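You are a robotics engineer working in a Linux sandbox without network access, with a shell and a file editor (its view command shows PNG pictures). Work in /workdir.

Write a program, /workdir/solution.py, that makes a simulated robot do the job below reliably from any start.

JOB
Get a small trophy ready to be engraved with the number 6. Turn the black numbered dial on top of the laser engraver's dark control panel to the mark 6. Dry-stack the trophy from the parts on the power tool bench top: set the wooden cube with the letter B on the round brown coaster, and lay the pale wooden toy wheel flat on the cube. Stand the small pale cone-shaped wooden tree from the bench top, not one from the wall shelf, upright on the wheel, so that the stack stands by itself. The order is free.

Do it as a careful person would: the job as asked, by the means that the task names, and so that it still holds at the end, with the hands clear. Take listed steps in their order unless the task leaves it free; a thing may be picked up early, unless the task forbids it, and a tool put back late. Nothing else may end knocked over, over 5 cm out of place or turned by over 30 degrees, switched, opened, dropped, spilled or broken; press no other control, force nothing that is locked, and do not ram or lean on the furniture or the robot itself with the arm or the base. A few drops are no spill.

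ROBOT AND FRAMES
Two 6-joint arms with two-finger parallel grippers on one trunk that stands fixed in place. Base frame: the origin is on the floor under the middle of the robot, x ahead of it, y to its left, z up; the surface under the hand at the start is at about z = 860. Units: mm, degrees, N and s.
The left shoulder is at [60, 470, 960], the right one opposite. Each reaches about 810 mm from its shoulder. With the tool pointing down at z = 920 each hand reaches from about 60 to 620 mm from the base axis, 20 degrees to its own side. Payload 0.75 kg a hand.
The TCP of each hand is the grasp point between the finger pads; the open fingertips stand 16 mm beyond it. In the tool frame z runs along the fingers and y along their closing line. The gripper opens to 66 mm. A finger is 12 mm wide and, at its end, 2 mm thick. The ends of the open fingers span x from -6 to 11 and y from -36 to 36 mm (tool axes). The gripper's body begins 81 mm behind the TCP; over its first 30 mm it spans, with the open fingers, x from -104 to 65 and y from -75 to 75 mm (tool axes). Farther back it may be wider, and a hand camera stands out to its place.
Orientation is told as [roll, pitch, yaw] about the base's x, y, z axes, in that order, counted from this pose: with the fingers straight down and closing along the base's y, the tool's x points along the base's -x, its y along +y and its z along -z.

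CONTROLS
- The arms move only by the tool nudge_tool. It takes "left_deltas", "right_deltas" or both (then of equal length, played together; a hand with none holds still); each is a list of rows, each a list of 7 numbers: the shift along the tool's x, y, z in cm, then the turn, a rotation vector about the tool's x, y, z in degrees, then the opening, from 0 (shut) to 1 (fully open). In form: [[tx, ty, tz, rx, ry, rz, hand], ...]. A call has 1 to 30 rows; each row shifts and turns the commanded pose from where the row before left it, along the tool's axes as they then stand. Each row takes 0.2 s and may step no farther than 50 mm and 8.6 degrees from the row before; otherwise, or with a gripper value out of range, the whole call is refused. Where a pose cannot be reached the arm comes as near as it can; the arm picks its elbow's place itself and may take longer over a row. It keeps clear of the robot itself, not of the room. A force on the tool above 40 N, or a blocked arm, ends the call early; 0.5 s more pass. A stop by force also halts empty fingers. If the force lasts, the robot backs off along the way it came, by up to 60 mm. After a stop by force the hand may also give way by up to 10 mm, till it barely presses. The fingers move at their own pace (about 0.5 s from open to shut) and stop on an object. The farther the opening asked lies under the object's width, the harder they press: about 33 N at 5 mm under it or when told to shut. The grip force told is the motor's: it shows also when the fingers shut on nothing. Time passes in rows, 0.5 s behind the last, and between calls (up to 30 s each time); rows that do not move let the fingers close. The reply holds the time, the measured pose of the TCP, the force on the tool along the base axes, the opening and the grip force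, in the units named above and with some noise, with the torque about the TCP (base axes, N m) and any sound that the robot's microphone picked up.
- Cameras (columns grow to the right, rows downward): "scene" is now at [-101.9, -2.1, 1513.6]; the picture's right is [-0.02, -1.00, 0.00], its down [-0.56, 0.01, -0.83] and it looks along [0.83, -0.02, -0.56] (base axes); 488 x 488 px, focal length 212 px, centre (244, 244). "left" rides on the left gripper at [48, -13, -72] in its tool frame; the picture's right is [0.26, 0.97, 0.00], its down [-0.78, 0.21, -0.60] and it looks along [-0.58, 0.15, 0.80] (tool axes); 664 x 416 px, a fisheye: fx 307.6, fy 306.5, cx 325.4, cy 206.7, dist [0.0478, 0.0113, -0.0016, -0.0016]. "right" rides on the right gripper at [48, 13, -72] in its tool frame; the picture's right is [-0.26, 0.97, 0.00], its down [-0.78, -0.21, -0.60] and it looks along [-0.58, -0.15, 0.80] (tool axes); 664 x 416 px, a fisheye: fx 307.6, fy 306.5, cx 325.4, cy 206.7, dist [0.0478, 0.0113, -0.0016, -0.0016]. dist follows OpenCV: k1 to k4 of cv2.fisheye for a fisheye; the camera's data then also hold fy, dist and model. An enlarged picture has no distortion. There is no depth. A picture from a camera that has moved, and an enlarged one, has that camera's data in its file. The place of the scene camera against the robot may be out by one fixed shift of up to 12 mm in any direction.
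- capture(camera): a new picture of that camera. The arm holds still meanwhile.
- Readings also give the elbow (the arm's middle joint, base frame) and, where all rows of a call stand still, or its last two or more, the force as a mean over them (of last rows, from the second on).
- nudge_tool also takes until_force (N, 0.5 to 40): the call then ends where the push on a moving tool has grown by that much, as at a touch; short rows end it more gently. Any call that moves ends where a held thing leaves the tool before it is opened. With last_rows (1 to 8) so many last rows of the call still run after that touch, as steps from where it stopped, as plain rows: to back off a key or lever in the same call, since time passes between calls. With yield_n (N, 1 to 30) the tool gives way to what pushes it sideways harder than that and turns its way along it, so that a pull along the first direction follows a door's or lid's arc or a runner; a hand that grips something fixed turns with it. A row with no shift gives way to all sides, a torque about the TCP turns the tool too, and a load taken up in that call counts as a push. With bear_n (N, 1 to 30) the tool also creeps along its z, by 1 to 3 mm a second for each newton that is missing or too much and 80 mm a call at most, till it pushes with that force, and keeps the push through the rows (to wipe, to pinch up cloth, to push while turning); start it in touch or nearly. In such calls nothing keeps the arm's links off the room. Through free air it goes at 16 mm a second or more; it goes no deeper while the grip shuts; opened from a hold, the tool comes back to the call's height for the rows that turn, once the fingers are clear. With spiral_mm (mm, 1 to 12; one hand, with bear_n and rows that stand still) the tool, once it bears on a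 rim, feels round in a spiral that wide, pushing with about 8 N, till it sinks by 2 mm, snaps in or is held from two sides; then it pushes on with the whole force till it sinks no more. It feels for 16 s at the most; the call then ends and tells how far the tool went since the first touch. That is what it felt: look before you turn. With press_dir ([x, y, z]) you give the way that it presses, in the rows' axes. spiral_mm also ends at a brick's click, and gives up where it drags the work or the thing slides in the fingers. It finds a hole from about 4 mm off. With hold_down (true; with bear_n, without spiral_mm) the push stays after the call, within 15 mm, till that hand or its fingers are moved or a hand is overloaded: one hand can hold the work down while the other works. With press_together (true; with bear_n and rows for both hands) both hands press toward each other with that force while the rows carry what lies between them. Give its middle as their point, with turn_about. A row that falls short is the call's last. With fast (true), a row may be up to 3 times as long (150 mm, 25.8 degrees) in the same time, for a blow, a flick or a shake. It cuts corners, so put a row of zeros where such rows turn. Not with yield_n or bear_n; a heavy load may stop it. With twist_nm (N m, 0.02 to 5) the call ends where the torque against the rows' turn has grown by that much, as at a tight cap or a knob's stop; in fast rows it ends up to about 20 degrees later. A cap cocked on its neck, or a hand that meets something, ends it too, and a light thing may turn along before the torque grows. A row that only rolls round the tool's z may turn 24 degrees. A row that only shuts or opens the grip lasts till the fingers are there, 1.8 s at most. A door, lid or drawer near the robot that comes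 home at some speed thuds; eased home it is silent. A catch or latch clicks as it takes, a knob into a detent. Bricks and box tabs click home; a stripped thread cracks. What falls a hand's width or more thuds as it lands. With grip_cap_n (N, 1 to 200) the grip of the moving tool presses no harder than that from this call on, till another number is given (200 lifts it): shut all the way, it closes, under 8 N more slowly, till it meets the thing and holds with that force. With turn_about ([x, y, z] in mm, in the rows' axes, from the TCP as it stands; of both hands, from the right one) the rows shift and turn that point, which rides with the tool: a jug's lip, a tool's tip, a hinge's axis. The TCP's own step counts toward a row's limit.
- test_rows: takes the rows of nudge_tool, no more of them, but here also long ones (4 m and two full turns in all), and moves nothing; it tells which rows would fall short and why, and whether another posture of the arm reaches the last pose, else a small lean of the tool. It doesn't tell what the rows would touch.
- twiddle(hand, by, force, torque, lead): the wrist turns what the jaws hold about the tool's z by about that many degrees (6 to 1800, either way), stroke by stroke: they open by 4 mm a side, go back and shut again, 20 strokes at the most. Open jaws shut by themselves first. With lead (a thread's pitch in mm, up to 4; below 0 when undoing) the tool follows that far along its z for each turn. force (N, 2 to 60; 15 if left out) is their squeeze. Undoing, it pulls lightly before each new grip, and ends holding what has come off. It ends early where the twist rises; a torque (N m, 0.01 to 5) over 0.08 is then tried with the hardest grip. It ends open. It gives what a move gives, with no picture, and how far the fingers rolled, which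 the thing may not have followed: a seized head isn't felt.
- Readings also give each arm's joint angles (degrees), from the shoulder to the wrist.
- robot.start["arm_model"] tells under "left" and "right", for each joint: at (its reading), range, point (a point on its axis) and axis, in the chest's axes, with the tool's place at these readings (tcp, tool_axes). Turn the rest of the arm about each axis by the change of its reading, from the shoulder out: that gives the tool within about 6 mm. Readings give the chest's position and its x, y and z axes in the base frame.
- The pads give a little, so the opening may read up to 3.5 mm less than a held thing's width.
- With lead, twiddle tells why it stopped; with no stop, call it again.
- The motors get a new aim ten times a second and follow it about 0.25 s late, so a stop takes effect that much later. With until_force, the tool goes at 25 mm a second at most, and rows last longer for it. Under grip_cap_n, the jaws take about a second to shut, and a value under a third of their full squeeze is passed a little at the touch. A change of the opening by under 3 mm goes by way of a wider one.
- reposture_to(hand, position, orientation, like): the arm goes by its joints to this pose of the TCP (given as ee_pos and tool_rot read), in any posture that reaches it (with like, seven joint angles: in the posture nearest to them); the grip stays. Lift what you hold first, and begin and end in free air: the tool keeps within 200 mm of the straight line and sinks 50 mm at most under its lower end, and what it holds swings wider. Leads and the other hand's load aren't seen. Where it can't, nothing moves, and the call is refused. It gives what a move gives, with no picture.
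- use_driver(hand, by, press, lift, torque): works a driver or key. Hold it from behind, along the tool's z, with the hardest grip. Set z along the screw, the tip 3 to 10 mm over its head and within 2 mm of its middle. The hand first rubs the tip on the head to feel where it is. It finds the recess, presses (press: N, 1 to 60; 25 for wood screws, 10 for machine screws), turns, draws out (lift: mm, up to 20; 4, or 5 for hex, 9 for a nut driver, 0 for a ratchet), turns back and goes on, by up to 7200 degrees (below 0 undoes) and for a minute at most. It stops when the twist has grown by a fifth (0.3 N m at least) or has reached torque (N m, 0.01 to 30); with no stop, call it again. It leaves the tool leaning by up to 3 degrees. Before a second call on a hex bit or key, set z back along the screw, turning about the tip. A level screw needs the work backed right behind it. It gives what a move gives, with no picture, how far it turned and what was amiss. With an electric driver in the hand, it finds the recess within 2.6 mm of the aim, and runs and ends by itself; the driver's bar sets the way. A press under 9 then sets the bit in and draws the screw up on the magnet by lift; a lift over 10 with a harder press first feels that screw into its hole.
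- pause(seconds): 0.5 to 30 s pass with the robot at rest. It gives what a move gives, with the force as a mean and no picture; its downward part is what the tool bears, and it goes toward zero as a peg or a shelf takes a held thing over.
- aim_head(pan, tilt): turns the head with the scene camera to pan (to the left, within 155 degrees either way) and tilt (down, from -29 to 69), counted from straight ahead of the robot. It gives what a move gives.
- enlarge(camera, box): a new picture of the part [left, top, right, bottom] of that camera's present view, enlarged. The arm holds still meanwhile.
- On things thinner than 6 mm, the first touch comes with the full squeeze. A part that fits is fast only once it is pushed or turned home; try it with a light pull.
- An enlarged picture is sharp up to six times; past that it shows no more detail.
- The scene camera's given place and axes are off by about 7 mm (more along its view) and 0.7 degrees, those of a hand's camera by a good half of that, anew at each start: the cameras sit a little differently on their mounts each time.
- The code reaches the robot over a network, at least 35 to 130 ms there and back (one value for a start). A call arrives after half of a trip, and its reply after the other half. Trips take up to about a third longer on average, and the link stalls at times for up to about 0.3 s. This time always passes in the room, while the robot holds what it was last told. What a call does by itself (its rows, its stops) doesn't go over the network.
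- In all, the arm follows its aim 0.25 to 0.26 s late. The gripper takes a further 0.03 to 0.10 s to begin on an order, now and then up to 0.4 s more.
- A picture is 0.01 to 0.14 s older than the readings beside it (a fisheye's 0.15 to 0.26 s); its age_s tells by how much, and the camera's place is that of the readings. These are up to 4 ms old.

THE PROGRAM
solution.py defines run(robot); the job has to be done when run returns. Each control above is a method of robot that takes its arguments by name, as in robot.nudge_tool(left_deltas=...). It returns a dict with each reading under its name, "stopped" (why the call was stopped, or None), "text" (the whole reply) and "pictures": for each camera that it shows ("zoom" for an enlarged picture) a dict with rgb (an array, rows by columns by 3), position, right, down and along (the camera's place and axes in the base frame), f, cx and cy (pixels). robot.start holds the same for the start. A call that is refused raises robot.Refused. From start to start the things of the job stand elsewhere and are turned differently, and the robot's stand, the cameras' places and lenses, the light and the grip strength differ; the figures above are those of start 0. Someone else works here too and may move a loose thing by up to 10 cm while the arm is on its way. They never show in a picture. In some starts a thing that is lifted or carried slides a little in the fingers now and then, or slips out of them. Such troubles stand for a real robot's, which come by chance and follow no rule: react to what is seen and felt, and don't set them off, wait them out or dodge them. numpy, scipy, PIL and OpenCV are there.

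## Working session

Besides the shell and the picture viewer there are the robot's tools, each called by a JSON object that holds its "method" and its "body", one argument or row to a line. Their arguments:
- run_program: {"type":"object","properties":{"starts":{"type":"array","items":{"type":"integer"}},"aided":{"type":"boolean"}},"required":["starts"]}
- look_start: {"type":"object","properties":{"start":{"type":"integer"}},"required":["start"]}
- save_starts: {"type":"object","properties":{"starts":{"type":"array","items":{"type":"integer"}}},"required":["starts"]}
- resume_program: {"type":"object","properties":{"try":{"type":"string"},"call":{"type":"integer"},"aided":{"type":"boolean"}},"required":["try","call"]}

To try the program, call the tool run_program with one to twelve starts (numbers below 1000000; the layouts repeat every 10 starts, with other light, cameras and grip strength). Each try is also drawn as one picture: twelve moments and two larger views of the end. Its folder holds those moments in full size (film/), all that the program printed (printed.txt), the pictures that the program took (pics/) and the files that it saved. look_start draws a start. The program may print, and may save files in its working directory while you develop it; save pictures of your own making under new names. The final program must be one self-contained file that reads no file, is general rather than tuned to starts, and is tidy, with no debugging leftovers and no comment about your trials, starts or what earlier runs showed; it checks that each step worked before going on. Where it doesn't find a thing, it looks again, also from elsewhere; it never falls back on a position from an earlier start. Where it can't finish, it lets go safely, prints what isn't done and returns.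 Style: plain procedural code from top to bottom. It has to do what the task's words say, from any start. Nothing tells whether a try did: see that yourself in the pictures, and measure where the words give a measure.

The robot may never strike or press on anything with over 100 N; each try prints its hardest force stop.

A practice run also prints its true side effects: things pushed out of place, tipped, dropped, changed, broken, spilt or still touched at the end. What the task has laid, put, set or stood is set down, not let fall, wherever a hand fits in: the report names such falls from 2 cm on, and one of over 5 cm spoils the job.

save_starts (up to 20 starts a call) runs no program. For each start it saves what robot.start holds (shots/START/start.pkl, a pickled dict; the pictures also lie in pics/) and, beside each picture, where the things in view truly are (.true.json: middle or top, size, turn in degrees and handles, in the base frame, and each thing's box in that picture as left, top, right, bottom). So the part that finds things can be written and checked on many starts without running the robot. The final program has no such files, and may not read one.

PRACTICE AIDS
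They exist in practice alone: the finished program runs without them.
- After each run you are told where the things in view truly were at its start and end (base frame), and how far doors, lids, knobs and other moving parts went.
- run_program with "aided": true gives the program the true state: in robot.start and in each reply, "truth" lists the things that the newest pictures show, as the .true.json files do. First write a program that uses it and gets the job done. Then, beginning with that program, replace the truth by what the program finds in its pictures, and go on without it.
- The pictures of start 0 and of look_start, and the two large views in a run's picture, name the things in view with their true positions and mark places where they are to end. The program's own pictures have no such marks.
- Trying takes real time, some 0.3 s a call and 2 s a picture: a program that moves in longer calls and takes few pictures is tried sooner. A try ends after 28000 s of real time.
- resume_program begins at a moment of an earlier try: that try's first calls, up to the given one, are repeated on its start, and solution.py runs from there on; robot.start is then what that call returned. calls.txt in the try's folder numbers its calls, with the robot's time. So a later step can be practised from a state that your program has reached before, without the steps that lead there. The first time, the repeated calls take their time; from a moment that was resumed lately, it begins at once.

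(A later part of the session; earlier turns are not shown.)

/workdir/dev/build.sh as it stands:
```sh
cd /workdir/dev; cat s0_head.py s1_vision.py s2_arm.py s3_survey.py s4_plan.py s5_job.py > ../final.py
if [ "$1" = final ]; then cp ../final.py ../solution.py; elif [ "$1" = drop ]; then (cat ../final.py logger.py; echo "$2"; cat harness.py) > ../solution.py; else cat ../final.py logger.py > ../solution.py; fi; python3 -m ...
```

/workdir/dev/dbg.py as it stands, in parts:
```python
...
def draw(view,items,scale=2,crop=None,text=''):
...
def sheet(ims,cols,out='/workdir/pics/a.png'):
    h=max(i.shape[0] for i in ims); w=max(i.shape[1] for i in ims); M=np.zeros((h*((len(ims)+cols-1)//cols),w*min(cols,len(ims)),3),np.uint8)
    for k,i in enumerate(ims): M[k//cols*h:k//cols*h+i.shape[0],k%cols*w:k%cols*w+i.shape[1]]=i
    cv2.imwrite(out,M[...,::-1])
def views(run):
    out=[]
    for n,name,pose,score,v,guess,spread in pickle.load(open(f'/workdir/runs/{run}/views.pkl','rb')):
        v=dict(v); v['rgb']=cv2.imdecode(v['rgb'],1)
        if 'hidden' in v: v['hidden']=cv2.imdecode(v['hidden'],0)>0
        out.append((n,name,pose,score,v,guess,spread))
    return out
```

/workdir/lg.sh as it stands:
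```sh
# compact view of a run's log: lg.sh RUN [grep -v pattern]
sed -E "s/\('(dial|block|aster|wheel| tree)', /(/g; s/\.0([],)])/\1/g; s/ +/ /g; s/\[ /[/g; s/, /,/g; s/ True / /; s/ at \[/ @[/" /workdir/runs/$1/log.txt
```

```bash
cd /workdir; sh lg.sh 019_start72 | grep -v "fit head" | awk '/fit hand/{k=$1$5; if(k==p)next; p=k} {print}' | cut -c1-150 | head -130
```

```text
[13 3s] SURVEY [] 2.9945546318776906 1
[14 22s] go l 21 [603.3 223.1 1117.1] [7. 48.] miss [-0.6 0.9 -0.6] F22 [36. 46.]
[15 22s] look w 66.0
[15 22s] fit hand panel 0.48 [-1.1 -0.1 0.5] [1.6 0.1 1.7] @[663.7 234.7 1048.8]
[15 22s] arm [-10.2 0.5 2.4 -2.6 0.7 -2.3] res [0.1 0.2 -0.2 -0.3 0.2 -0.4] [-7.2 11.1 1.4 -0.2 -0.3 -0.1 -2.9 -1.1 1. ]
[16 26s] go l 8 [629.9 226.8 1093.3] [8. 48.] miss [-0.1 -0.2 -0.6] F27 [44. 37.]
[17 26s] look w 66.0
[17 26s] fit hand panel 0.49 [-1.6 0.2 1. ] [0.4 0.5 0.3] @[653.1 230.6 1051.4]
[17 26s] arm [-9.9 -1. 0.8 -2.2 0.5 -1.8] res [-0. -0.5 -0.7 0.1 -0. 0.1] [-7.3 10.6 1.2 -0.2 -0.2 -0.1 -2.8 -1.1 0.9]
[18 29s] go l 4 [647.6 229.4 1077.6] [7. 48.] miss [-0. -1.9 0.2] F28 [48. 34.]
[20 33s] grip 0 31.5 [648.2 228.6 1078.8] F [3.6,-2.8,2.4]
[21 38s] go l 21 T [649.3 233.4 1078.8] [-53. 48.] miss [-0.1 -2.7 3.8] F25 [48. 33.]
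[23 42s] grip 66.0 66.0 [649.1 230.7 1082.5] F [1.3,0.9,-0.1]
[24 44s] go l 8 [622.1 266.8 1122. ] [-52. 49.] miss [0.9 -0.3 -2. ] F29 [40. 40.]
[25 51s] go l 21 [295.9 470.9 1161.2] [-2. 1.] miss [-0.1 0.7 1.6] F15 [-8. 79.]
[36 52s] SURVEY [] 4.995619948456685 1
[37 71s] go l 21 [606.9 235.8 1120.4] [-8. 44.] miss [0. 0.7 1.4] F23 [36. 43.]
[38 71s] look w 66.0
[38 71s] fit hand panel 0.50 [0.2 -0.1 -0.2] [-0.1 0.1 0.1] @[652.2 228.5 1051.1]
[38 71s] arm [-9.4 -0.4 3.2 -2.1 -0.1 -1.1] res [0.3 0.1 -0.5 0.2 -0.1 0.4] [-7.5 10.1 1.4 -0.2 -0.2 -0. -2.5 -1.1 0.7]
[39 74s] go l 6 [631.3 232.2 1095. ] [-8. 44.] miss [-1.7 -1.9 0.3] F20 [41. 40.]
[40 74s] look w 66.0
[40 74s] fit hand panel 0.49 [-0.7 -0. 0.5] [-0.1 0.4 -0.1] @[653. 229.1 1050.7]
[40 74s] arm [-9.8 -0.4 3.2 -1.9 -0.3 -1. ] res [-0.2 -0. -0.4 0.3 -0.2 0.4] [-8. 9.5 1.4 -0.2 -0.2 0. -2.3 -1.1 0.6]
[41 78s] go l 5 [648.3 230.1 1077.6] [-8. 44.] miss [-0.2 -1.1 -0.7] F27 [45. 36.]
[43 81s] grip 0 31.5 [647.7 229.6 1076. ] F [2.1,-1.7,0.4]
[44 85s] go l 11 T [648.6 232.2 1076. ] [-38. 44.] miss [-0.1 -1.4 1.5] F24 [46. 36.]
[46 87s] grip 66.0 66.0 [648.3 231.5 1077.3] F [18.4,-6.4,8]
[47 90s] go l 8 [616. 257.9 1120.4] [-38. 44.] miss [0.7 1.5 -2.6] F26 [36. 44.]
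[48 96s] go l 21 [295.5 471.4 1160.6] [-2. 1.] miss [0.2 1.7 2.5] F15 [-8. 79.]
[59 97s] SURVEY [] 5.962396991252899 1
[59 97s] PLAN cube right (array([413.,122.,860.]),array([0.,0.,1.])) from [538.9 132.9 860. ] [0. 0. 1.]
[61 120s] go r 30 [487.8 36.8 980.6] [62. 45.] miss [-0.2 -0.3 -0.1] F24 [48. 50.]
[62 120s] arm [-4.2 -4.4 -0.8 1.4 2.8 -1.1] res [0.5 -0.6 -0.2 0.2 0.1 0.2] [-8.6 3.1 -0.7 -1.3 -0.1 0.1 2.6 1.2 0.1]
[62 120s] look L w 66.0
[63 124s] go r 7 [510.3 79.2 920.6] [62. 60.] miss [1. -0.6 0.6] F15 [59. 50.]
[64 124s] arm [-0.8 -5.8 -0.2 1.5 2.7 -1. ] res [0.1 -0.4 -0. 0.1 0. 0.2] [-8.4 2.5 -1. -1.3 -0.1 0. 2.9 1.3 -0.1]
[64 124s] look L w 66.0
[64 124s] fit hand cube 0.62 [-0.4 -0.5 0.3] [0. 0. -0.2] @[538.5 132.5 860.3]
[65 127s] go r 7 [524.5 106.3 902.9] [62. 60.] miss [0. 0.1 -2.1] F27 [68. 35.]
[66 127s] arm [-0.7 -5.9 -0.5 1.2 2.9 -1. ] res [0. 0. 0.2 -0. 0.1 0.1] [-8.3 2.4 -1.1 -1.3 -0.1 0. 2.9 1.4 -0.1]
[66 127s] look L w 66.0
[66 127s] fit hand cube 0.60 [0.3 0.3 -0.5] [0. 0. 0.3] @[538.7 132.7 859.8]
[67 130s] go r 4 [534.6 124.9 890.4] [62. 60.] miss [0.1 0.5 -1.6] F29 [78. 20.]
[69 133s] grip 0 39.0 [534. 124.3 884.3] F [-7.2,-7.2,-0.3]
[70 135s] go r 5 [534. 124.3 904.3] [62. 59.] miss [-0.8 -0.6 -4.9] F8 [76. 20.]
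[71 135s] arm [-0.8 -5.8 -0.8 1.4 2.7 -0.6] res [0.1 0. 0.1 0.3 -0.1 0.2] [-7.9 2.3 -1.4 -1.3 -0.2 0. 3. 1.4 -0.3]
[71 135s] look L w 39.0
[71 135s] fit hand cube 0.74 [0.2 0.1 0.7] [0.4 2.9 -0.8] @[538.1 132.5 875.8]
[72 141s] go r 14 [404.8 115.4 904.1] [36. 57.] miss [-1.5 0.7 0.9] F5 [56. 56.]
[73 141s] arm [3.7 -10.2 -4.1 0.7 2. -2.6] res [0. -0.4 0.1 0.2 -0.2 0.4] [-6.6 0.6 -1.9 -1.1 -0.3 0.1 2.7 1.1 0. ]
[73 141s] look L w 39.0
[73 141s] fit hand cube 0.75 [0.3 0. 0.1] [-0.1 1. -0.3] @[409.7 121.3 881.5]
[74 143s] go r 3 [404.8 115.5 891.2] [36. 56.] miss [-0.5 -0.4 1.7] F16 [57. 56.]
[75 146s] go r 7 T [404.8 115.5 879.2] [36. 56.] miss [1.6 0.2 6.9] F6 [58. 56.]
[77 149s] grip 66.0 66.0 [406.1 114.6 884.6] F [-1.8,-4.5,-1.8]
[78 151s] go r 8 [365.7 85.4 917.8] [36. 56.] miss [0.7 1.1 -0.9] F19 [48. 70.]
[80 161s] go r 34 [289.2 -465.1 1157.2] [-0. -1.] miss [-1.2 -0.7 -0.9] F14 [-9. 80.]
[91 162s] SURVEY [] 5.966314130400618 1
[91 162s] PLAN cube right direct from [415.2 121.2 860. ] [0. 0. 1.]
[93 183s] go r 31 [370.2 88.9 983.1] [36. 40.] miss [2.9 -1.4 -0.2] F24 [49. 46.]
[94 183s] arm [-2.7 -6.5 -5.3 0.4 2.5 -1.7] res [-0. 0.1 -0.2 0.1 -0.2 0.1] [-6.3 0.4 -2.3 -1. -0.3 0.1 2.6 1.1 0.1]
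[94 183s] look L w 66.0
[95 187s] go r 5 [379.4 95.5 939.1] [36. 40.] miss [0.8 -0.9 0.4] F24 [53. 48.]
[96 187s] arm [-1.6 -7.1 -4.8 0.3 2.6 -2. ] res [0.1 -0. -0. 0. 0. 0. ] [-6.2 0.4 -2.3 -1. -0.3 0.1 2.6 1.1 0.1]
[96 187s] look L w 66.0
[96 187s] fit hand cube 0.12 [-0.4 1.3 1.2] [0. 0. 3.8] @[414.7 122.5 861.2]
[96 187s] >>> The cube is not where it was seen.
[97 190s] go r 8 [349. 72.1 985.4] [36. 40.] miss [1.5 -0.6 -2.3] F23 [43. 56.]
[99 199s] go r 31 [289.8 -465.5 1156.9] [-0. -1.] miss [-1. 0.9 0.5] F11 [-8. 80.]
[110 200s] SURVEY [] 5.965170897395971 1
[110 200s] PLAN cube left (array([449.,82.,860.]),array([0.,0.,1.])) from [420.5 196.7 860. ] [0. 0. 1.]
[111 224s] go l 20 [379. 166.8 979.5] [36. 12.] miss [-0.3 0.4 1.2] F16 [29. 72.]
[112 224s] arm [-10.6 -3.2 -0.1 -3.5 0.6 -1. ] res [-0.4 0.6 -0.5 -0.4 -0.4 -0.2] [-7. 1.4 -2.9 0.5 -1. 0.5 -2.8 -1.4 1.4]
[112 224s] look L w 66.0
[113 228s] go l 7 [393.7 177.4 940.4] [36. 32.] miss [0.1 -0.1 0.3] F7 [32. 80.]
[114 228s] arm [-12.6 -2.8 -2.3 -3.2 1.8 -1.2] res [-0.4 -0.1 0.5 -0.5 0.1 -0.3] [-8.2 1.5 -2.3 0.4 -1.1 0.7 -2.7 -1.9 1.4]
[114 228s] look L w 66.0
[114 228s] fit hand cube 0.61 [0.2 0.5 0. ] [0. 0. -0.1] @[420.7 197.2 860. ]
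[115 232s] go l 7 [409.4 189.1 909.9] [36. 32.] miss [-1.5 -0.6 -0.2] F6 [35. 82.]
[116 232s] arm [-12.4 -2.8 -2.6 -3.1 1.6 -1.1] res [-0. 0.2 -0. -0.3 0.1 -0.3] [-8.4 1.7 -2.1 0.3 -1.1 0.8 -2.7 -2.1 1.4]
[116 232s] look L w 66.0
[116 232s] fit hand cube 0.59 [-0.3 -0.7 0.2] [0. 0. -0.1] @[420.4 196.5 860.3]
[117 235s] go l 5 [419.4 195.8 889.8] [36. 32.] miss [0.5 -0.9 -0.2] F4 [37. 83.]
[119 238s] grip 0 39.0 [420.7 195.5 890.1] F [-0.9,1.5,-0.5]
[120 240s] go l 5 [420.7 195.5 910.1] [36. 32.] miss [-0.6 0.4 -3.6] F10 [36. 81.]
[121 240s] arm [-11.7 -2.7 -2.6 -2.9 1.4 -0.9] res [0.2 0.2 -0.1 -0. 0. -0.1] [-8.2 1.9 -2.2 0.4 -1.1 0.8 -2.7 -2.2 1.5]
[121 240s] look L w 39.0
[121 240s] fit hand cube 0.58 [0.7 -0.4 0.9] [-0.2 -0.1 -0.1] @[420.6 197. 877.5]
[122 248s] go l 22 [446.9 83.7 908.9] [-35. 32.] miss [-1.2 0. 1. ] F8 [37. 79.]
[123 248s] arm [-10.2 -1.5 5. -2.4 0.3 -0.6] res [-0.3 0.3 -0.3 0.2 0.4 -0.3] [-8.5 2.6 -2.3 0.2 -1.1 0.8 -2.5 -2. 1.5]
[123 248s] look L w 39.0
[123 248s] fit hand cube 0.56 [0.4 0.1 -0.2] [-0.5 0. 0.7] @[445.4 84.3 879.9]
[124 251s] go l 3 [446.8 83.9 896.1] [-35. 32.] miss [0.5 0.4 2.2] F7 [38. 80.]
[125 252s] go l 1 [446.8 83.9 896.1] [-35. 32.] miss [0.2 0.1 -0.3] F5 [38. 80.]
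[126 255s] go l 7 T [446.8 83.9 884.1] [-35. 32.] miss [2.2 -0.9 5.9] F9 [39. 80.]
[128 258s] grip 66.0 66.0 [448.5 83.2 889.4] F [3.3,-3.9,0.6]
[129 261s] go l 8 [422.6 102.4 940. ] [-35. 33.] miss [1. 0.1 -2.7] F18 [29. 85.]
[130 267s] go l 24 [293.4 465.7 1156.9] [-2. 2.] miss [-1.6 1.6 1.4] F15 [-9. 80.]
[141 268s] SURVEY [] 5.9616799412605666 1
[141 268s] PLAN cube right direct from [449.3 82.7 860. ] [0. 0. 1.]
[143 289s] go r 29 [417.5 38.3 983.5] [54. 36.] miss [4.3 -2.1 -0.2] F21 [44. 53.]
[144 289s] arm [-4.8 -6. -2.7 1. 2.8 -1.2] res [0.4 -0.9 -0.1 0.3 0.1 0.2] [-8.1 1.9 -2.4 -1.2 -0.4 0.2 2.7 1.1 -0.1]
[144 289s] look L w 66.0
[145 293s] go r 5 [426.1 50.3 942. ] [54. 36.] miss [-2. 0.8 0. ] F19 [48. 53.]
[146 293s] arm [-3.6 -5.8 -2.5 0.9 2.8 -1.4] res [0.3 -0.2 -0. 0.2 0.1 0.2] [-7.6 1.7 -2.4 -1.2 -0.3 0.2 2.8 1. -0.2]
[146 293s] look L w 66.0
[146 293s] fit hand cube 0.60 [-0.1 0.2 -0. ] [0. 0. -0.] @[449.2 83. 860. ]
[147 296s] go r 7 [438.3 67.8 912.9] [54. 36.] miss [0.6 -1.1 -0.7] F22 [55. 47.]
[148 296s] arm [-3.4 -5.8 -2.4 1. 2.7 -1.5] res [-0. -0.1 -0. 0.2 0. 0.1] [-7.6 1.6 -2.5 -1.2 -0.3 0.2 2.9 1. -0.3]
[148 296s] look L w 66.0
[148 296s] fit hand cube 0.55 [0. -0. 0.] [0. 0. 0.2] @[449.2 83. 860. ]
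[149 299s] go r 4 [446.5 79.2 893.5] [55. 36.] miss [1. -1.1 -1. ] F26 [59. 43.]
[151 302s] grip 0 39.0 [447.6 77.7 893.5] F [-8.4,-13,0]
[152 305s] go r 5 [447.6 77.7 913.5] [54. 36.] miss [0.1 0. -2.1] F9 [59. 40.]
[153 305s] arm [-3.4 -5.9 -2.5 1. 2.9 -1.3] res [0.1 -0.2 -0.1 0.2 0.1 0.1] [-7.4 1.2 -2.5 -1.2 -0.3 0.2 3. 1. -0.3]
[153 305s] look L w 39.0
[153 305s] fit hand cube 0.61 [1.3 -2.1 0.4] [0.7 0.6 -0.4] @[450.5 80.5 878.2]
[154 312s] go r 22 [612.1 -127. 927. ] [30. 37.] miss [-0.6 0.3 -0.7] F28 [52. 49.]
[155 312s] arm [-6.2 -5.9 -2.9 2.1 2.3 -1.4] res [0.1 0.3 -0.1 0.2 0. 0.1] [-6.9 1.4 -2.7 -1.2 -0.4 0.2 3.1 1. -0.3]
[155 312s] look L w 39.0
[155 312s] fit hand cube 0.61 [-0.2 -0. 0.1] [-0.1 0. 0.4] @[615.8 -123.6 893.4]
[155 312s] fit hand coaster 0.72 [0.9 -0.5 -0.5] [0. 0. 0.] @[618.8 -124.2 859.5]
[156 315s] go r 3 [613.2 -127.4 913.5] [30. 37.] miss [-1.2 -2.2 -0.6] F11 [53. 50.]
[157 316s] go r 1 [613.2 -127.4 913.5] [30. 37.] miss [1.9 1.3 3.7] F23 [53. 49.]
[158 318s] go r 1 [613.2 -127.4 913.5] [30. 37.] miss [0.9 -0.4 0.1] F12 [53. 50.]
[159 320s] go r 7 T [613.2 -127.4 901.5] [30. 37.] miss [1.3 -0.7 5.6] F11 [53. 51.]
[161 323s] grip 66.0 66.0 [614.3 -128.7 906.6] F [9.4,5.1,-0.4]
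[162 326s] go r 8 [582.6 -146.7 954.3] [30. 37.] miss [-0.8 0.4 -1.3] F22 [43. 61.]
[163 333s] go r 27 [288.9 -463.6 1156.3] [0. -1.] miss [-0.4 2.8 1.4] F12 [-8. 79.]
```

View /workdir/runs/019_start72/film.png

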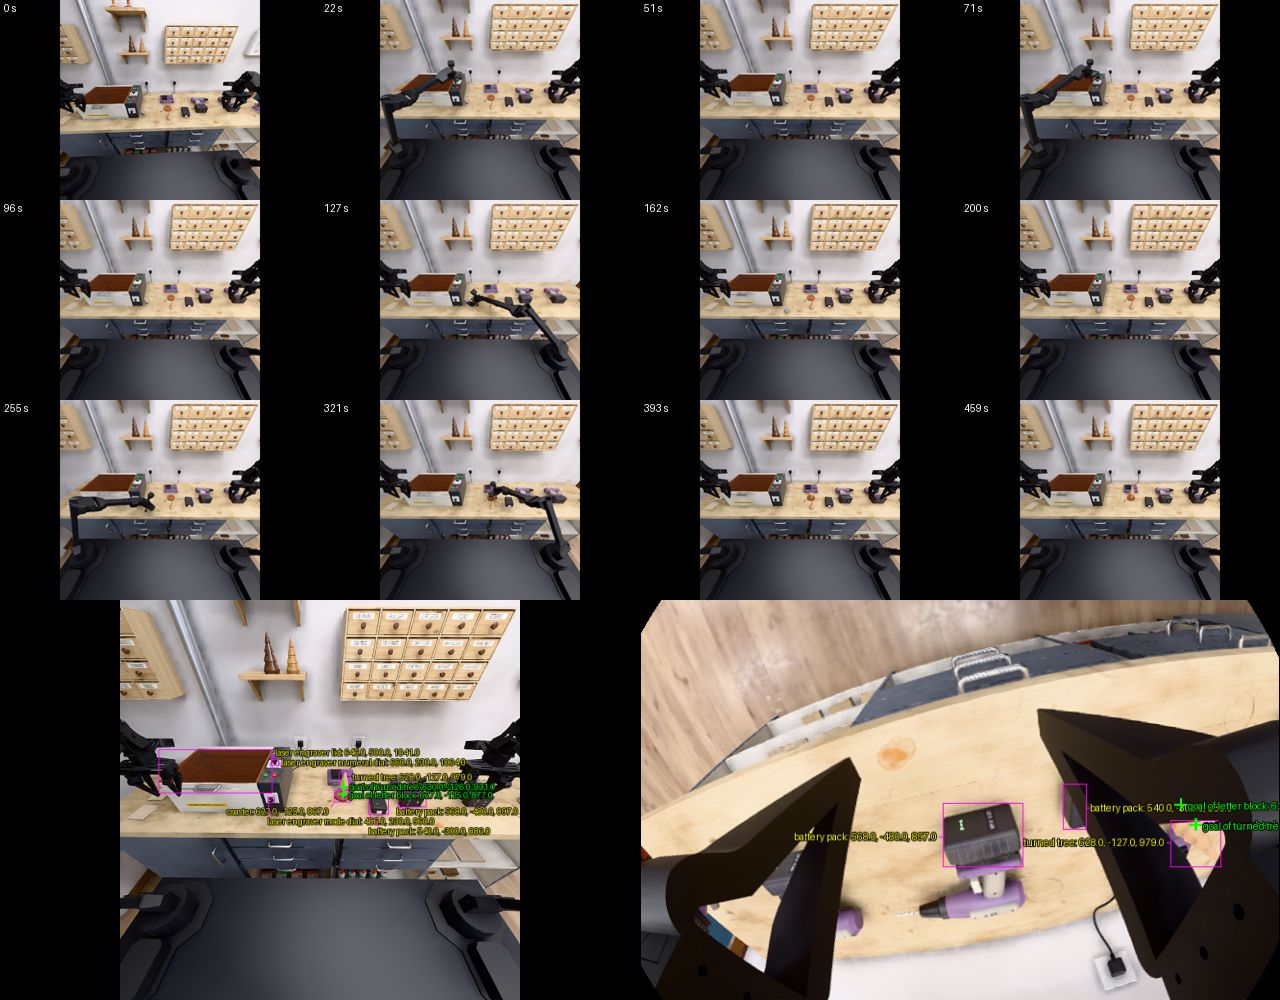

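```bash
cd /workdir/dev; sh build.sh drop "DROPS = {'cube': 0, 'wheel': 0, 'tree': 2}; FAR = (10, 130); TUMBLE = 0.0; SEED = 1"; cat > ../short.sh <<'E'
# the main events of a run: short.sh RUN
sh /workdir/lg.sh $1 | grep -E "PLAN|>>>|grip 0|DROP| T \[|SURVEY \['" | sed -E 's/array//g; s/ F \[.*//; s/\.[0-9]+//g' | cut -c1-${2:-125}
E
```

```text
(no output)
```

{"method": "run_program", "body": {
  "starts": [50,51,53,55,57,58],
  "aided": true
}}

```text
start 50: the program ran to its end; ended at 1974 s after 574 calls; force stops 0; side effects: tree tipped; tree was dropped, not set down; picture: runs/020_start50/film.png
truly, at the start (base frame, mm): laser engraver numeral dial middle [560.0, 130.0, 1064.0], turned to 90.0 degrees (shut 0.0, open 270.0); letter block middle [371.0, 67.0, 880.0], turned -112.0 degrees; coaster middle [451.0, -79.0, 867.0], turned -107.0 degrees; toy wheel middle [350.0, -100.0, 867.0], turned 90.0 degrees; turned tree middle [380.0, -220.0, 911.0], turned 90.0 degrees; laser engraver lid middle [546.0, 400.0, 1041.0], turned to -0.0 degrees (shut 0.0, open 92.0); battery pack release button middle [385.0, -395.0, 882.0], turned to -0.0 degrees (shut 0.0, open 12.0); battery pack middle [440.0, -400.0, 886.0], turned -95.0 degrees; battery pack middle [468.0, -580.0, 897.0], turned -139.0 degrees; laser engraver mode dial middle [386.0, 130.0, 960.0], turned to -0.0 degrees (shut 0.0, open 90.0); cordless drill middle [580.0, -610.0, 897.0], turned -83.0 degrees; cordless drill trigger middle [588.0, -613.0, 897.0], slid to -0.0 (shut 0.0, open 8.0)
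truly, at the end (base frame, mm): laser engraver numeral dial middle [560.0, 130.0, 1064.0], turned to 90.0 degrees (shut 0.0, open 270.0); letter block middle [452.0, -80.0, 894.0], turned -157.0 degrees; coaster middle [452.0, -79.0, 867.0], turned -107.0 degrees; toy wheel middle [454.0, -80.0, 921.0], turned 56.0 degrees; turned tree middle [377.0, -91.0, 876.0], turned -16.0 degrees; laser engraver lid middle [546.0, 400.0, 1041.0], turned to -0.0 degrees (shut 0.0, open 92.0); battery pack release button middle [385.0, -395.0, 882.0], turned to -0.0 degrees (shut 0.0, open 12.0); battery pack middle [440.0, -400.0, 886.0], turned -95.0 degrees; battery pack middle [468.0, -580.0, 897.0], turned -139.0 degrees; laser engraver mode dial middle [386.0, 130.0, 960.0], turned to -0.0 degrees (shut 0.0, open 90.0); cordless drill middle [580.0, -610.0, 897.0], turned -83.0 degrees; cordless drill trigger middle [588.0, -613.0, 897.0], slid to -0.0 (shut 0.0, open 8.0); plywood tile middle [390.0, 800.0, 864.0], turned -95.0 degrees
truly, parts that move: laser engraver numeral dial turns from 0 (shut) to 270 (open) degrees: 90 at the start, 90 to 90 on the way, 90 at the end; laser engraver lid turns from 0 (shut) to 92 (open) degrees: -0 at the start, -0 to -0 on the way, -0 at the end; battery pack release button turns from 0 (shut) to 12 (open) degrees: -0 at the start, -0 to -0 on the way, -0 at the end; laser engraver mode dial turns from 0 (shut) to 90 (open) degrees: -0 at the start, -0 to -0 on the way, -0 at the end; cordless drill trigger slides from 0 (shut) to 8 (open) mm: -0 at the start, -0 to -0 on the way, -0 at the end; laser engraver start button slides from 0 (shut) to 4 (open) mm: -0 at the start, -0 to -0 on the way, -0 at the end; laser engraver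 stop button slides from 0 (shut) to 4 (open) mm: -0 at the start, -0 to -0 on the way, -0 at the end; power tool bench second upper drawer slides from 0 (shut) to 336 (open) mm: 0 at the start, 0 to 0 on the way, 0 at the end
The tree is not where it was seen.
The tree is not where it was seen.
The tree is not where it was seen.
The tree is not where it was seen.
The tree is not where it was seen.
The tree is not where it was seen.
The tree is not where it was seen.
The tree is not where it was seen.
The tree is not where it was seen.
The tree is not where it was seen.
The tree is not where it was seen.
The tree is not where it was seen.
The tree is not where it was seen.
The tree is not where it was seen.
The tree is out of reach with this grip.
The tree is not where it was seen.
The tree is out of reach with this grip.
The tree is not where it was seen.
The tree is not where it was seen.
The tree is not where it was seen.
The tree is not where it was seen.
Not done: stack the tree.
calls 574 real 4982

start 51: the program ran to its end; ended at 539 s after 214 calls; force stops 0; side effects: none; picture: runs/020_start51/film.png
truly, at the start (base frame, mm): laser engraver numeral dial middle [560.0, 180.0, 1064.0], turned to 90.0 degrees (shut 0.0, open 270.0); letter block middle [309.0, 55.0, 880.0], turned -25.0 degrees; coaster middle [458.0, -7.0, 867.0], turned -18.0 degrees; toy wheel middle [350.0, -50.0, 867.0], turned 90.0 degrees; turned tree middle [380.0, -170.0, 911.0], turned 90.0 degrees; laser engraver lid middle [546.0, 450.0, 1041.0], turned to -0.0 degrees (shut 0.0, open 92.0); battery pack release button middle [385.0, -345.0, 882.0], turned to -0.0 degrees (shut 0.0, open 12.0); battery pack middle [468.0, -530.0, 897.0], turned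 -139.0 degrees; laser engraver start button middle [450.0, 200.0, 1054.0], slid to -0.0 (shut 0.0, open 4.0); battery pack middle [440.0, -350.0, 886.0], turned -95.0 degrees; laser engraver stop button middle [450.0, 160.0, 1054.0], slid to -0.0 (shut 0.0, open 4.0); laser engraver mode dial middle [386.0, 180.0, 960.0], turned to -0.0 degrees (shut 0.0, open 90.0); cordless drill trigger middle [588.0, -563.0, 897.0], slid to -0.0 (shut 0.0, open 8.0); cordless drill middle [580.0, -560.0, 897.0], turned -83.0 degrees
truly, at the end (base frame, mm): laser engraver numeral dial middle [560.0, 180.0, 1064.0], turned to 90.0 degrees (shut 0.0, open 270.0); letter block middle [459.0, -3.0, 894.0], turned -39.0 degrees; coaster middle [458.0, -6.0, 867.0], turned -18.0 degrees; toy wheel middle [457.0, -4.0, 921.0], turned 52.0 degrees; turned tree middle [458.0, -10.0, 979.0], turned 8.0 degrees; laser engraver lid middle [546.0, 450.0, 1041.0], turned to -0.0 degrees (shut 0.0, open 92.0); battery pack release button middle [385.0, -345.0, 882.0], turned to -0.0 degrees (shut 0.0, open 12.0); battery pack middle [468.0, -530.0, 897.0], turned -139.0 degrees; laser engraver start button middle [450.0, 200.0, 1054.0], slid to -0.0 (shut 0.0, open 4.0); battery pack middle [440.0, -350.0, 886.0], turned -95.0 degrees; laser engraver stop button middle [450.0, 160.0, 1054.0], slid to -0.0 (shut 0.0, open 4.0); laser engraver mode dial middle [386.0, 180.0, 960.0], turned to -0.0 degrees (shut 0.0, open 90.0); cordless drill trigger middle [588.0, -563.0, 897.0], slid to -0.0 (shut 0.0, open 8.0); cordless drill middle [580.0, -560.0, 897.0], turned -83.0 degrees
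truly, parts that move: laser engraver numeral dial turns from 0 (shut) to 270 (open) degrees: 90 at the start, 90 to 90 on the way, 90 at the end; laser engraver lid turns from 0 (shut) to 92 (open) degrees: -0 at the start, -0 to -0 on the way, -0 at the end; battery pack release button turns from 0 (shut) to 12 (open) degrees: -0 at the start, -0 to -0 on the way, -0 at the end; laser engraver start button slides from 0 (shut) to 4 (open) mm: -0 at the start, -0 to -0 on the way, -0 at the end; laser engraver stop button slides from 0 (shut) to 4 (open) mm: -0 at the start, -0 to -0 on the way, -0 at the end; laser engraver mode dial turns from 0 (shut) to 90 (open) degrees: -0 at the start, -0 to -0 on the way, -0 at the end; cordless drill trigger slides from 0 (shut) to 8 (open) mm: -0 at the start, -0 to -0 on the way, -0 at the end; power tool bench second upper drawer slides from 0 (shut) to 336 (open) mm: 0 at the start, 0 to 0 on the way, 0 at the end
The dial is set and the trophy stands.
calls 214 real 1355

start 53: the program ran to its end; ended at 887 s after 239 calls; force stops 0; side effects: tree tipped; tree was dropped, not set down; picture: runs/020_start53/film.png
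truly, at the start (base frame, mm): laser engraver numeral dial middle [560.0, 130.0, 1064.0], turned to 90.0 degrees (shut 0.0, open 270.0); letter block middle [351.0, 130.0, 880.0], turned 132.0 degrees; coaster middle [526.0, -150.0, 867.0], turned 45.0 degrees; toy wheel middle [350.0, -100.0, 867.0], turned 90.0 degrees; turned tree middle [380.0, -220.0, 911.0], turned 90.0 degrees; laser engraver lid middle [546.0, 400.0, 1041.0], turned to -0.0 degrees (shut 0.0, open 92.0); battery pack release button middle [385.0, -395.0, 882.0], turned to -0.0 degrees (shut 0.0, open 12.0); battery pack middle [440.0, -400.0, 886.0], turned -95.0 degrees; battery pack middle [468.0, -580.0, 897.0], turned -139.0 degrees; laser engraver start button middle [450.0, 150.0, 1054.0], slid to -0.0 (shut 0.0, open 4.0); laser engraver mode dial middle [386.0, 130.0, 960.0], turned to -0.0 degrees (shut 0.0, open 90.0); laser engraver stop button middle [450.0, 110.0, 1054.0], slid to -0.0 (shut 0.0, open 4.0); cordless drill middle [580.0, -610.0, 897.0], turned -83.0 degrees; cordless drill trigger middle [588.0, -613.0, 897.0], slid to -0.0 (shut 0.0, open 8.0)
truly, at the end (base frame, mm): laser engraver numeral dial middle [560.0, 130.0, 1064.0], turned to 90.0 degrees (shut 0.0, open 270.0); letter block middle [526.0, -148.0, 894.0], turned 126.0 degrees; coaster middle [526.0, -150.0, 867.0], turned 45.0 degrees; toy wheel middle [526.0, -149.0, 921.0], turned 75.0 degrees; turned tree middle [367.0, -258.0, 876.0], turned 145.0 degrees; laser engraver lid middle [546.0, 400.0, 1041.0], turned to -0.0 degrees (shut 0.0, open 92.0); battery pack release button middle [385.0, -395.0, 882.0], turned to -0.0 degrees (shut 0.0, open 12.0); battery pack middle [440.0, -400.0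, 886.0], turned -95.0 degrees; battery pack middle [468.0, -580.0, 897.0], turned -139.0 degrees; laser engraver start button middle [450.0, 150.0, 1054.0], slid to -0.0 (shut 0.0, open 4.0); laser engraver stop button middle [450.0, 110.0, 1054.0], slid to -0.0 (shut 0.0, open 4.0); laser engraver mode dial middle [386.0, 130.0, 960.0], turned to -0.0 degrees (shut 0.0, open 90.0); cordless drill middle [580.0, -610.0, 897.0], turned -83.0 degrees; cordless drill trigger middle [588.0, -613.0, 897.0], slid to -0.0 (shut 0.0, open 8.0)
truly, parts that move: laser engraver numeral dial turns from 0 (shut) to 270 (open) degrees: 90 at the start, 90 to 90 on the way, 90 at the end; laser engraver lid turns from 0 (shut) to 92 (open) degrees: -0 at the start, -0 to -0 on the way, -0 at the end; battery pack release button turns from 0 (shut) to 12 (open) degrees: -0 at the start, -0 to -0 on the way, -0 at the end; laser engraver start button slides from 0 (shut) to 4 (open) mm: -0 at the start, -0 to -0 on the way, -0 at the end; laser engraver mode dial turns from 0 (shut) to 90 (open) degrees: -0 at the start, -0 to -0 on the way, -0 at the end; laser engraver stop button slides from 0 (shut) to 4 (open) mm: -0 at the start, -0 to -0 on the way, -0 at the end; cordless drill trigger slides from 0 (shut) to 8 (open) mm: -0 at the start, -0 to -0 on the way, -0 at the end; power tool bench second upper drawer slides from 0 (shut) to 336 (open) mm: 0 at the start, 0 to 0 on the way, 0 at the end
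The tree is not where it was seen.
The tree is not where it was seen.
Not found: tree.
Not found: tree.
Not found: tree.
Not done: stack the tree.
calls 239 real 2325

start 55: the program ran to its end; ended at 439 s after 175 calls; force stops 0; side effects: none; picture: runs/020_start55/film.png
truly, at the start (base frame, mm): laser engraver numeral dial middle [610.0, 180.0, 1064.0], turned to 90.0 degrees (shut 0.0, open 270.0); letter block middle [373.0, 42.0, 880.0], turned -67.0 degrees; coaster middle [587.0, -51.0, 867.0], turned 155.0 degrees; toy wheel middle [400.0, -50.0, 867.0], turned 90.0 degrees; turned tree middle [430.0, -170.0, 911.0], turned 90.0 degrees; laser engraver lid middle [596.0, 450.0, 1041.0], turned to -0.0 degrees (shut 0.0, open 92.0); battery pack release button middle [435.0, -345.0, 882.0], turned to -0.0 degrees (shut 0.0, open 12.0); battery pack middle [518.0, -530.0, 897.0], turned -139.0 degrees; laser engraver start button middle [500.0, 200.0, 1054.0], slid to -0.0 (shut 0.0, open 4.0); battery pack middle [490.0, -350.0, 886.0], turned -95.0 degrees; laser engraver mode dial middle [436.0, 180.0, 960.0], turned to -0.0 degrees (shut 0.0, open 90.0); laser engraver stop button middle [500.0, 160.0, 1054.0], slid to -0.0 (shut 0.0, open 4.0); cordless drill trigger middle [638.0, -563.0, 897.0], slid to -0.0 (shut 0.0, open 8.0); cordless drill middle [630.0, -560.0, 897.0], turned -83.0 degrees
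truly, at the end (base frame, mm): laser engraver numeral dial middle [610.0, 180.0, 1064.0], turned to 90.0 degrees (shut 0.0, open 270.0); letter block middle [590.0, -52.0, 894.0], turned -50.0 degrees; coaster middle [587.0, -51.0, 867.0], turned 155.0 degrees; toy wheel middle [589.0, -53.0, 921.0], turned 99.0 degrees; turned tree middle [587.0, -59.0, 979.0], turned 67.0 degrees; laser engraver lid middle [596.0, 450.0, 1041.0], turned to -0.0 degrees (shut 0.0, open 92.0); battery pack release button middle [435.0, -345.0, 882.0], turned to -0.0 degrees (shut 0.0, open 12.0); battery pack middle [518.0, -530.0, 897.0], turned -139.0 degrees; laser engraver start button middle [500.0, 200.0, 1054.0], slid to -0.0 (shut 0.0, open 4.0); battery pack middle [490.0, -350.0, 886.0], turned -95.0 degrees; laser engraver mode dial middle [436.0, 180.0, 960.0], turned to -0.0 degrees (shut 0.0, open 90.0); laser engraver stop button middle [500.0, 160.0, 1054.0], slid to -0.0 (shut 0.0, open 4.0); cordless drill trigger middle [638.0, -563.0, 897.0], slid to -0.0 (shut 0.0, open 8.0); cordless drill middle [630.0, -560.0, 897.0], turned -83.0 degrees
truly, parts that move: laser engraver numeral dial turns from 0 (shut) to 270 (open) degrees: 90 at the start, 90 to 90 on the way, 90 at the end; laser engraver lid turns from 0 (shut) to 92 (open) degrees: -0 at the start, -0 to -0 on the way, -0 at the end; battery pack release button turns from 0 (shut) to 12 (open) degrees: -0 at the start, -0 to -0 on the way, -0 at the end; laser engraver start button slides from 0 (shut) to 4 (open) mm: -0 at the start, -0 to -0 on the way, -0 at the end; laser engraver mode dial turns from 0 (shut) to 90 (open) degrees: -0 at the start, -0 to -0 on the way, -0 at the end; laser engraver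 stop button slides from 0 (shut) to 4 (open) mm: -0 at the start, -0 to -0 on the way, -0 at the end; cordless drill trigger slides from 0 (shut) to 8 (open) mm: -0 at the start, -0 to -0 on the way, -0 at the end; power tool bench second upper drawer slides from 0 (shut) to 336 (open) mm: 0 at the start, 0 to 0 on the way, 0 at the end
The dial is set and the trophy stands.
calls 175 real 1146

start 57: the program ran to its end; ended at 396 s after 153 calls; force stops 0; side effects: tree tipped; tree was dropped, not set down; picture: runs/020_start57/film.png
truly, at the start (base frame, mm): laser engraver numeral dial middle [560.0, 230.0, 1064.0], turned to 90.0 degrees (shut 0.0, open 270.0); letter block middle [326.0, 206.0, 880.0], turned -58.0 degrees; coaster middle [490.0, 63.0, 867.0], turned -90.0 degrees; toy wheel middle [350.0, 0.0, 867.0], turned 90.0 degrees; turned tree middle [380.0, -120.0, 911.0], turned 90.0 degrees; laser engraver lid middle [546.0, 500.0, 1041.0], turned to -0.0 degrees (shut 0.0, open 92.0); laser engraver start button middle [450.0, 250.0, 1054.0], slid to -0.0 (shut 0.0, open 4.0); battery pack middle [468.0, -480.0, 897.0], turned -139.0 degrees; laser engraver stop button middle [450.0, 210.0, 1054.0], slid to -0.0 (shut 0.0, open 4.0); laser engraver mode dial middle [386.0, 230.0, 960.0], turned to -0.0 degrees (shut 0.0, open 90.0); battery pack release button middle [385.0, -295.0, 882.0], turned to -0.0 degrees (shut 0.0, open 12.0); battery pack middle [440.0, -300.0, 886.0], turned -95.0 degrees; cordless drill trigger middle [588.0, -513.0, 897.0], slid to -0.0 (shut 0.0, open 8.0); cordless drill middle [580.0, -510.0, 897.0], turned -83.0 degrees
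truly, at the end (base frame, mm): laser engraver numeral dial middle [560.0, 230.0, 1064.0], turned to 90.0 degrees (shut 0.0, open 270.0); letter block middle [493.0, 64.0, 894.0], turned -95.0 degrees; coaster middle [491.0, 64.0, 867.0], turned -90.0 degrees; toy wheel middle [491.0, 67.0, 921.0], turned 134.0 degrees; turned tree middle [465.0, 6.0, 876.0], turned -119.0 degrees; laser engraver lid middle [546.0, 500.0, 1041.0], turned to -0.0 degrees (shut 0.0, open 92.0); laser engraver start button middle [450.0, 250.0, 1054.0], slid to -0.0 (shut 0.0, open 4.0); battery pack middle [468.0, -480.0, 897.0], turned -139.0 degrees; laser engraver stop button middle [450.0, 210.0, 1054.0], slid to -0.0 (shut 0.0, open 4.0); laser engraver mode dial middle [386.0, 230.0, 960.0], turned to -0.0 degrees (shut 0.0, open 90.0); battery pack release button middle [385.0, -295.0, 882.0], turned to -0.0 degrees (shut 0.0, open 12.0); battery pack middle [440.0, -300.0, 886.0], turned -95.0 degrees; cordless drill trigger middle [588.0, -513.0, 897.0], slid to -0.0 (shut 0.0, open 8.0); cordless drill middle [580.0, -510.0, 897.0], turned -83.0 degrees
truly, parts that move: laser engraver numeral dial turns from 0 (shut) to 270 (open) degrees: 90 at the start, 90 to 90 on the way, 90 at the end; laser engraver lid turns from 0 (shut) to 92 (open) degrees: -0 at the start, -0 to -0 on the way, -0 at the end; laser engraver start button slides from 0 (shut) to 4 (open) mm: -0 at the start, -0 to -0 on the way, -0 at the end; laser engraver stop button slides from 0 (shut) to 4 (open) mm: -0 at the start, -0 to -0 on the way, -0 at the end; laser engraver mode dial turns from 0 (shut) to 90 (open) degrees: -0 at the start, -0 to -0 on the way, -0 at the end; battery pack release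 button turns from 0 (shut) to 12 (open) degrees: -0 at the start, -0 to -0 on the way, -0 at the end; cordless drill trigger slides from 0 (shut) to 8 (open) mm: -0 at the start, -0 to -0 on the way, -0 at the end; power tool bench second upper drawer slides from 0 (shut) to 336 (open) mm: 0 at the start, 0 to 0 on the way, 0 at the end
No grip takes the tree to the stack.
Not done: stack the tree.
calls 153 real 1019

start 58: the program ran to its end; ended at 381 s after 168 calls; force stops 0; side effects: none; picture: runs/020_start58/film.png
truly, at the start (base frame, mm): laser engraver numeral dial middle [560.0, 230.0, 1064.0], turned to 90.0 degrees (shut 0.0, open 270.0); letter block middle [380.0, 91.0, 880.0], turned 129.0 degrees; coaster middle [511.0, 39.0, 867.0], turned -142.0 degrees; toy wheel middle [350.0, 0.0, 867.0], turned 90.0 degrees; turned tree middle [380.0, -120.0, 911.0], turned 90.0 degrees; laser engraver lid middle [546.0, 500.0, 1041.0], turned to -0.0 degrees (shut 0.0, open 92.0); laser engraver start button middle [450.0, 250.0, 1054.0], slid to -0.0 (shut 0.0, open 4.0); battery pack middle [468.0, -480.0, 897.0], turned -139.0 degrees; laser engraver stop button middle [450.0, 210.0, 1054.0], slid to -0.0 (shut 0.0, open 4.0); laser engraver mode dial middle [386.0, 230.0, 960.0], turned to -0.0 degrees (shut 0.0, open 90.0); battery pack release button middle [385.0, -295.0, 882.0], turned to -0.0 degrees (shut 0.0, open 12.0); battery pack middle [440.0, -300.0, 886.0], turned -95.0 degrees; cordless drill trigger middle [588.0, -513.0, 897.0], slid to -0.0 (shut 0.0, open 8.0); cordless drill middle [580.0, -510.0, 897.0], turned -83.0 degrees
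truly, at the end (base frame, mm): laser engraver numeral dial middle [560.0, 230.0, 1064.0], turned to 90.0 degrees (shut 0.0, open 270.0); letter block middle [513.0, 40.0, 894.0], turned 140.0 degrees; coaster middle [511.0, 39.0, 867.0], turned -142.0 degrees; toy wheel middle [512.0, 43.0, 921.0], turned 120.0 degrees; turned tree middle [511.0, 39.0, 979.0], turned -31.0 degrees; laser engraver lid middle [546.0, 500.0, 1041.0], turned to -0.0 degrees (shut 0.0, open 92.0); laser engraver start button middle [450.0, 250.0, 1054.0], slid to -0.0 (shut 0.0, open 4.0); battery pack middle [468.0, -480.0, 897.0], turned -139.0 degrees; laser engraver stop button middle [450.0, 210.0, 1054.0], slid to -0.0 (shut 0.0, open 4.0); laser engraver mode dial middle [386.0, 230.0, 960.0], turned to -0.0 degrees (shut 0.0, open 90.0); battery pack release button middle [385.0, -295.0, 882.0], turned to -0.0 degrees (shut 0.0, open 12.0); battery pack middle [440.0, -300.0, 886.0], turned -95.0 degrees; cordless drill trigger middle [588.0, -513.0, 897.0], slid to -0.0 (shut 0.0, open 8.0); cordless drill middle [580.0, -510.0, 897.0], turned -83.0 degrees
truly, parts that move: laser engraver numeral dial turns from 0 (shut) to 270 (open) degrees: 90 at the start, 90 to 90 on the way, 90 at the end; laser engraver lid turns from 0 (shut) to 92 (open) degrees: -0 at the start, -0 to -0 on the way, -0 at the end; laser engraver start button slides from 0 (shut) to 4 (open) mm: -0 at the start, -0 to -0 on the way, -0 at the end; laser engraver stop button slides from 0 (shut) to 4 (open) mm: -0 at the start, -0 to -0 on the way, -0 at the end; laser engraver mode dial turns from 0 (shut) to 90 (open) degrees: -0 at the start, -0 to -0 on the way, -0 at the end; battery pack release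 button turns from 0 (shut) to 12 (open) degrees: -0 at the start, -0 to -0 on the way, -0 at the end; cordless drill trigger slides from 0 (shut) to 8 (open) mm: -0 at the start, -0 to -0 on the way, -0 at the end; power tool bench second upper drawer slides from 0 (shut) to 336 (open) mm: 0 at the start, 0 to 0 on the way, 0 at the end
The dial is set and the trophy stands.
calls 168 real 963
```

```bash
cd /workdir; cp v5.py solution.py; for r in 020_start50 020_start53 020_start57; do echo == $r; sh short.sh $r 140 | sed -n '7,34p'; done
```

```text
== 020_start50
[73 134s] PLAN tree right direct from [377 -228 860. ] [0. 0. 1.]
[82 166s] grip 0 46 [377 -225 896]
[85 175s] DROP tree 115 [385 -180. 889] [0. -0 1. ]
[105 190s] PLAN tree right direct from [381 -135 885] [-0 0 0]
[110 249s] >>> The tree is not where it was seen.
[127 265s] PLAN tree right direct from [381 -135 885] [-0 0 0]
[131 324s] >>> The tree is not where it was seen.
[148 337s] PLAN tree right direct from [381 -135 885] [-0 0 0]
[153 396s] >>> The tree is not where it was seen.
[170 412s] PLAN tree left direct from [381 -135 885] [-0 0 0]
[175 469s] >>> The tree is not where it was seen.
[192 484s] PLAN tree left direct from [381. -135. 885] [-0 0 0]
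[198 552s] >>> The tree is not where it was seen.
[216 574s] PLAN tree right direct from [381. -135. 885] [-0 0 0]
[221 623s] >>> The tree is not where it was seen.
[239 637s] PLAN tree right direct from [381. -135 885] [-0 0 0]
[245 688s] >>> The tree is not where it was seen.
[261 701s] PLAN tree left direct from [381. -135. 885] [-0 0 0]
[265 770s] >>> The tree is not where it was seen.
[282 785s] PLAN tree right direct from [381. -135. 885] [-0 0 0]
[287 849s] >>> The tree is not where it was seen.
[305 863s] PLAN tree left direct from [381. -135. 885] [-0 0 0]
[311 928s] >>> The tree is not where it was seen.
[329 949s] PLAN tree right direct from [381. -135. 885] [-0 0 0]
[334 1008s] >>> The tree is not where it was seen.
[351 1022s] PLAN tree left direct from [381. -135. 885] [-0 0 0]
[356 1082s] >>> The tree is not where it was seen.
[374 1096s] PLAN tree right (([445,-234,885]),([0,0,0])) from [381 -135 885] [-0 0 0]
== 020_start53
[74 133s] PLAN tree right direct from [383 -230 860] [-0. 0. 1.]
[83 165s] grip 0 45 [383 -228 899]
[98 180s] PLAN tree right direct from [356 -250. 860] [-0. 0. 1.]
[107 212s] grip 0 45 [358 -248 897]
[110 220s] DROP tree 55 [475 -189 939] [0. 0. 1.]
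[132 235s] SURVEY ['tree'] 2 3 (90) ([526,-148,894],0) ([526,-150,867],0) ([526,-149,921],0) ([367,-258,876],104)
[138 366s] PLAN tree left direct from [264 88. 888] [0. 1. -0]
[142 378s] >>> The tree is not where it was seen.
[160 391s] SURVEY ['tree'] 2 3 (90) ([526,-148,894],0) ([526,-150,867],0) ([526,-149,921],0) ([367,-258,876],104)
[166 520s] PLAN tree left (([366,-79,888]),([-0,0,-0])) from [264 85 888] [-0. 1. -0]
[170 541s] >>> The tree is not where it was seen.
[188 553s] SURVEY ['tree'] 2 3 (90) ([526,-148,894],0) ([526,-150,867],0) ([526,-149,921],0) ([367,-258,876],104)
[194 661s] >>> Not found: tree.
[210 662s] SURVEY ['tree'] 3 3 (90) ([526,-148,894],0) ([526,-150,867],0) ([526,-149,921],0) ([367,-258,876],104)
[216 774s] >>> Not found: tree.
[233 775s] SURVEY ['tree'] 3 3 (90) ([526,-148,894],0) ([526,-150,867],0) ([526,-149,921],0) ([367,-258,876],104)
[239 887s] >>> Not found: tree.
[239 887s] >>> Not done: stack the tree.
== 020_start57
[59 119s] go l 3 T [466 74 927] [-10. 20.] miss [2 -1 6] F24 [49. 48.]
[73 135s] PLAN tree left direct from [357 -111 860. ] [0. 0. 1.]
[83 171s] grip 0 46 [357. -110 894]
[86 180s] DROP tree 84 [437 1. 944] [0 -0 1. ]
[109 198s] PLAN tree left direct from [386 40. 888] [-0 0 -0]
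[121 285s] grip 0 44 [360 61 881]
[125 303s] DROP tree 34 [446. 82 982] [-0 -0 0]
[147 321s] PLAN tree None False from [486 0 888] [-0 0 -0]
[150 382s] PLAN tree None False from [486 0 888] [-0 0 -0]
[153 396s] PLAN tree None False from [486 0 888] [-0 0 -0]
[153 396s] >>> No grip takes the tree to the stack.
[153 396s] >>> Not done: stack the tree.
```

```bash
cd /workdir/dev; cat > t26.py <<'E'
exec(open('fake.py').read()); import sys
ims=[]
for run,lo,hi in [('020_start50',100,215),('020_start53',100,215)]:
    seen=set()
    for n,name,pose,score,v,guess,spread in views(run):
        if name=='tree' and v['dist'] is not None and lo<n<hi and n not in seen and spread[0] in (18,22,5,9) :
            seen.add(n); ims.append(cv2.resize(draw(v,[(name,guess)],1,text='%s %d %.2f'%(run[-2:],n,score)),None,fx=.6,fy=.6,interpolation=cv2.INTER_AREA))
sheet(ims[:16],4)
E
python3 t26.py
```

```text
(no output)
```

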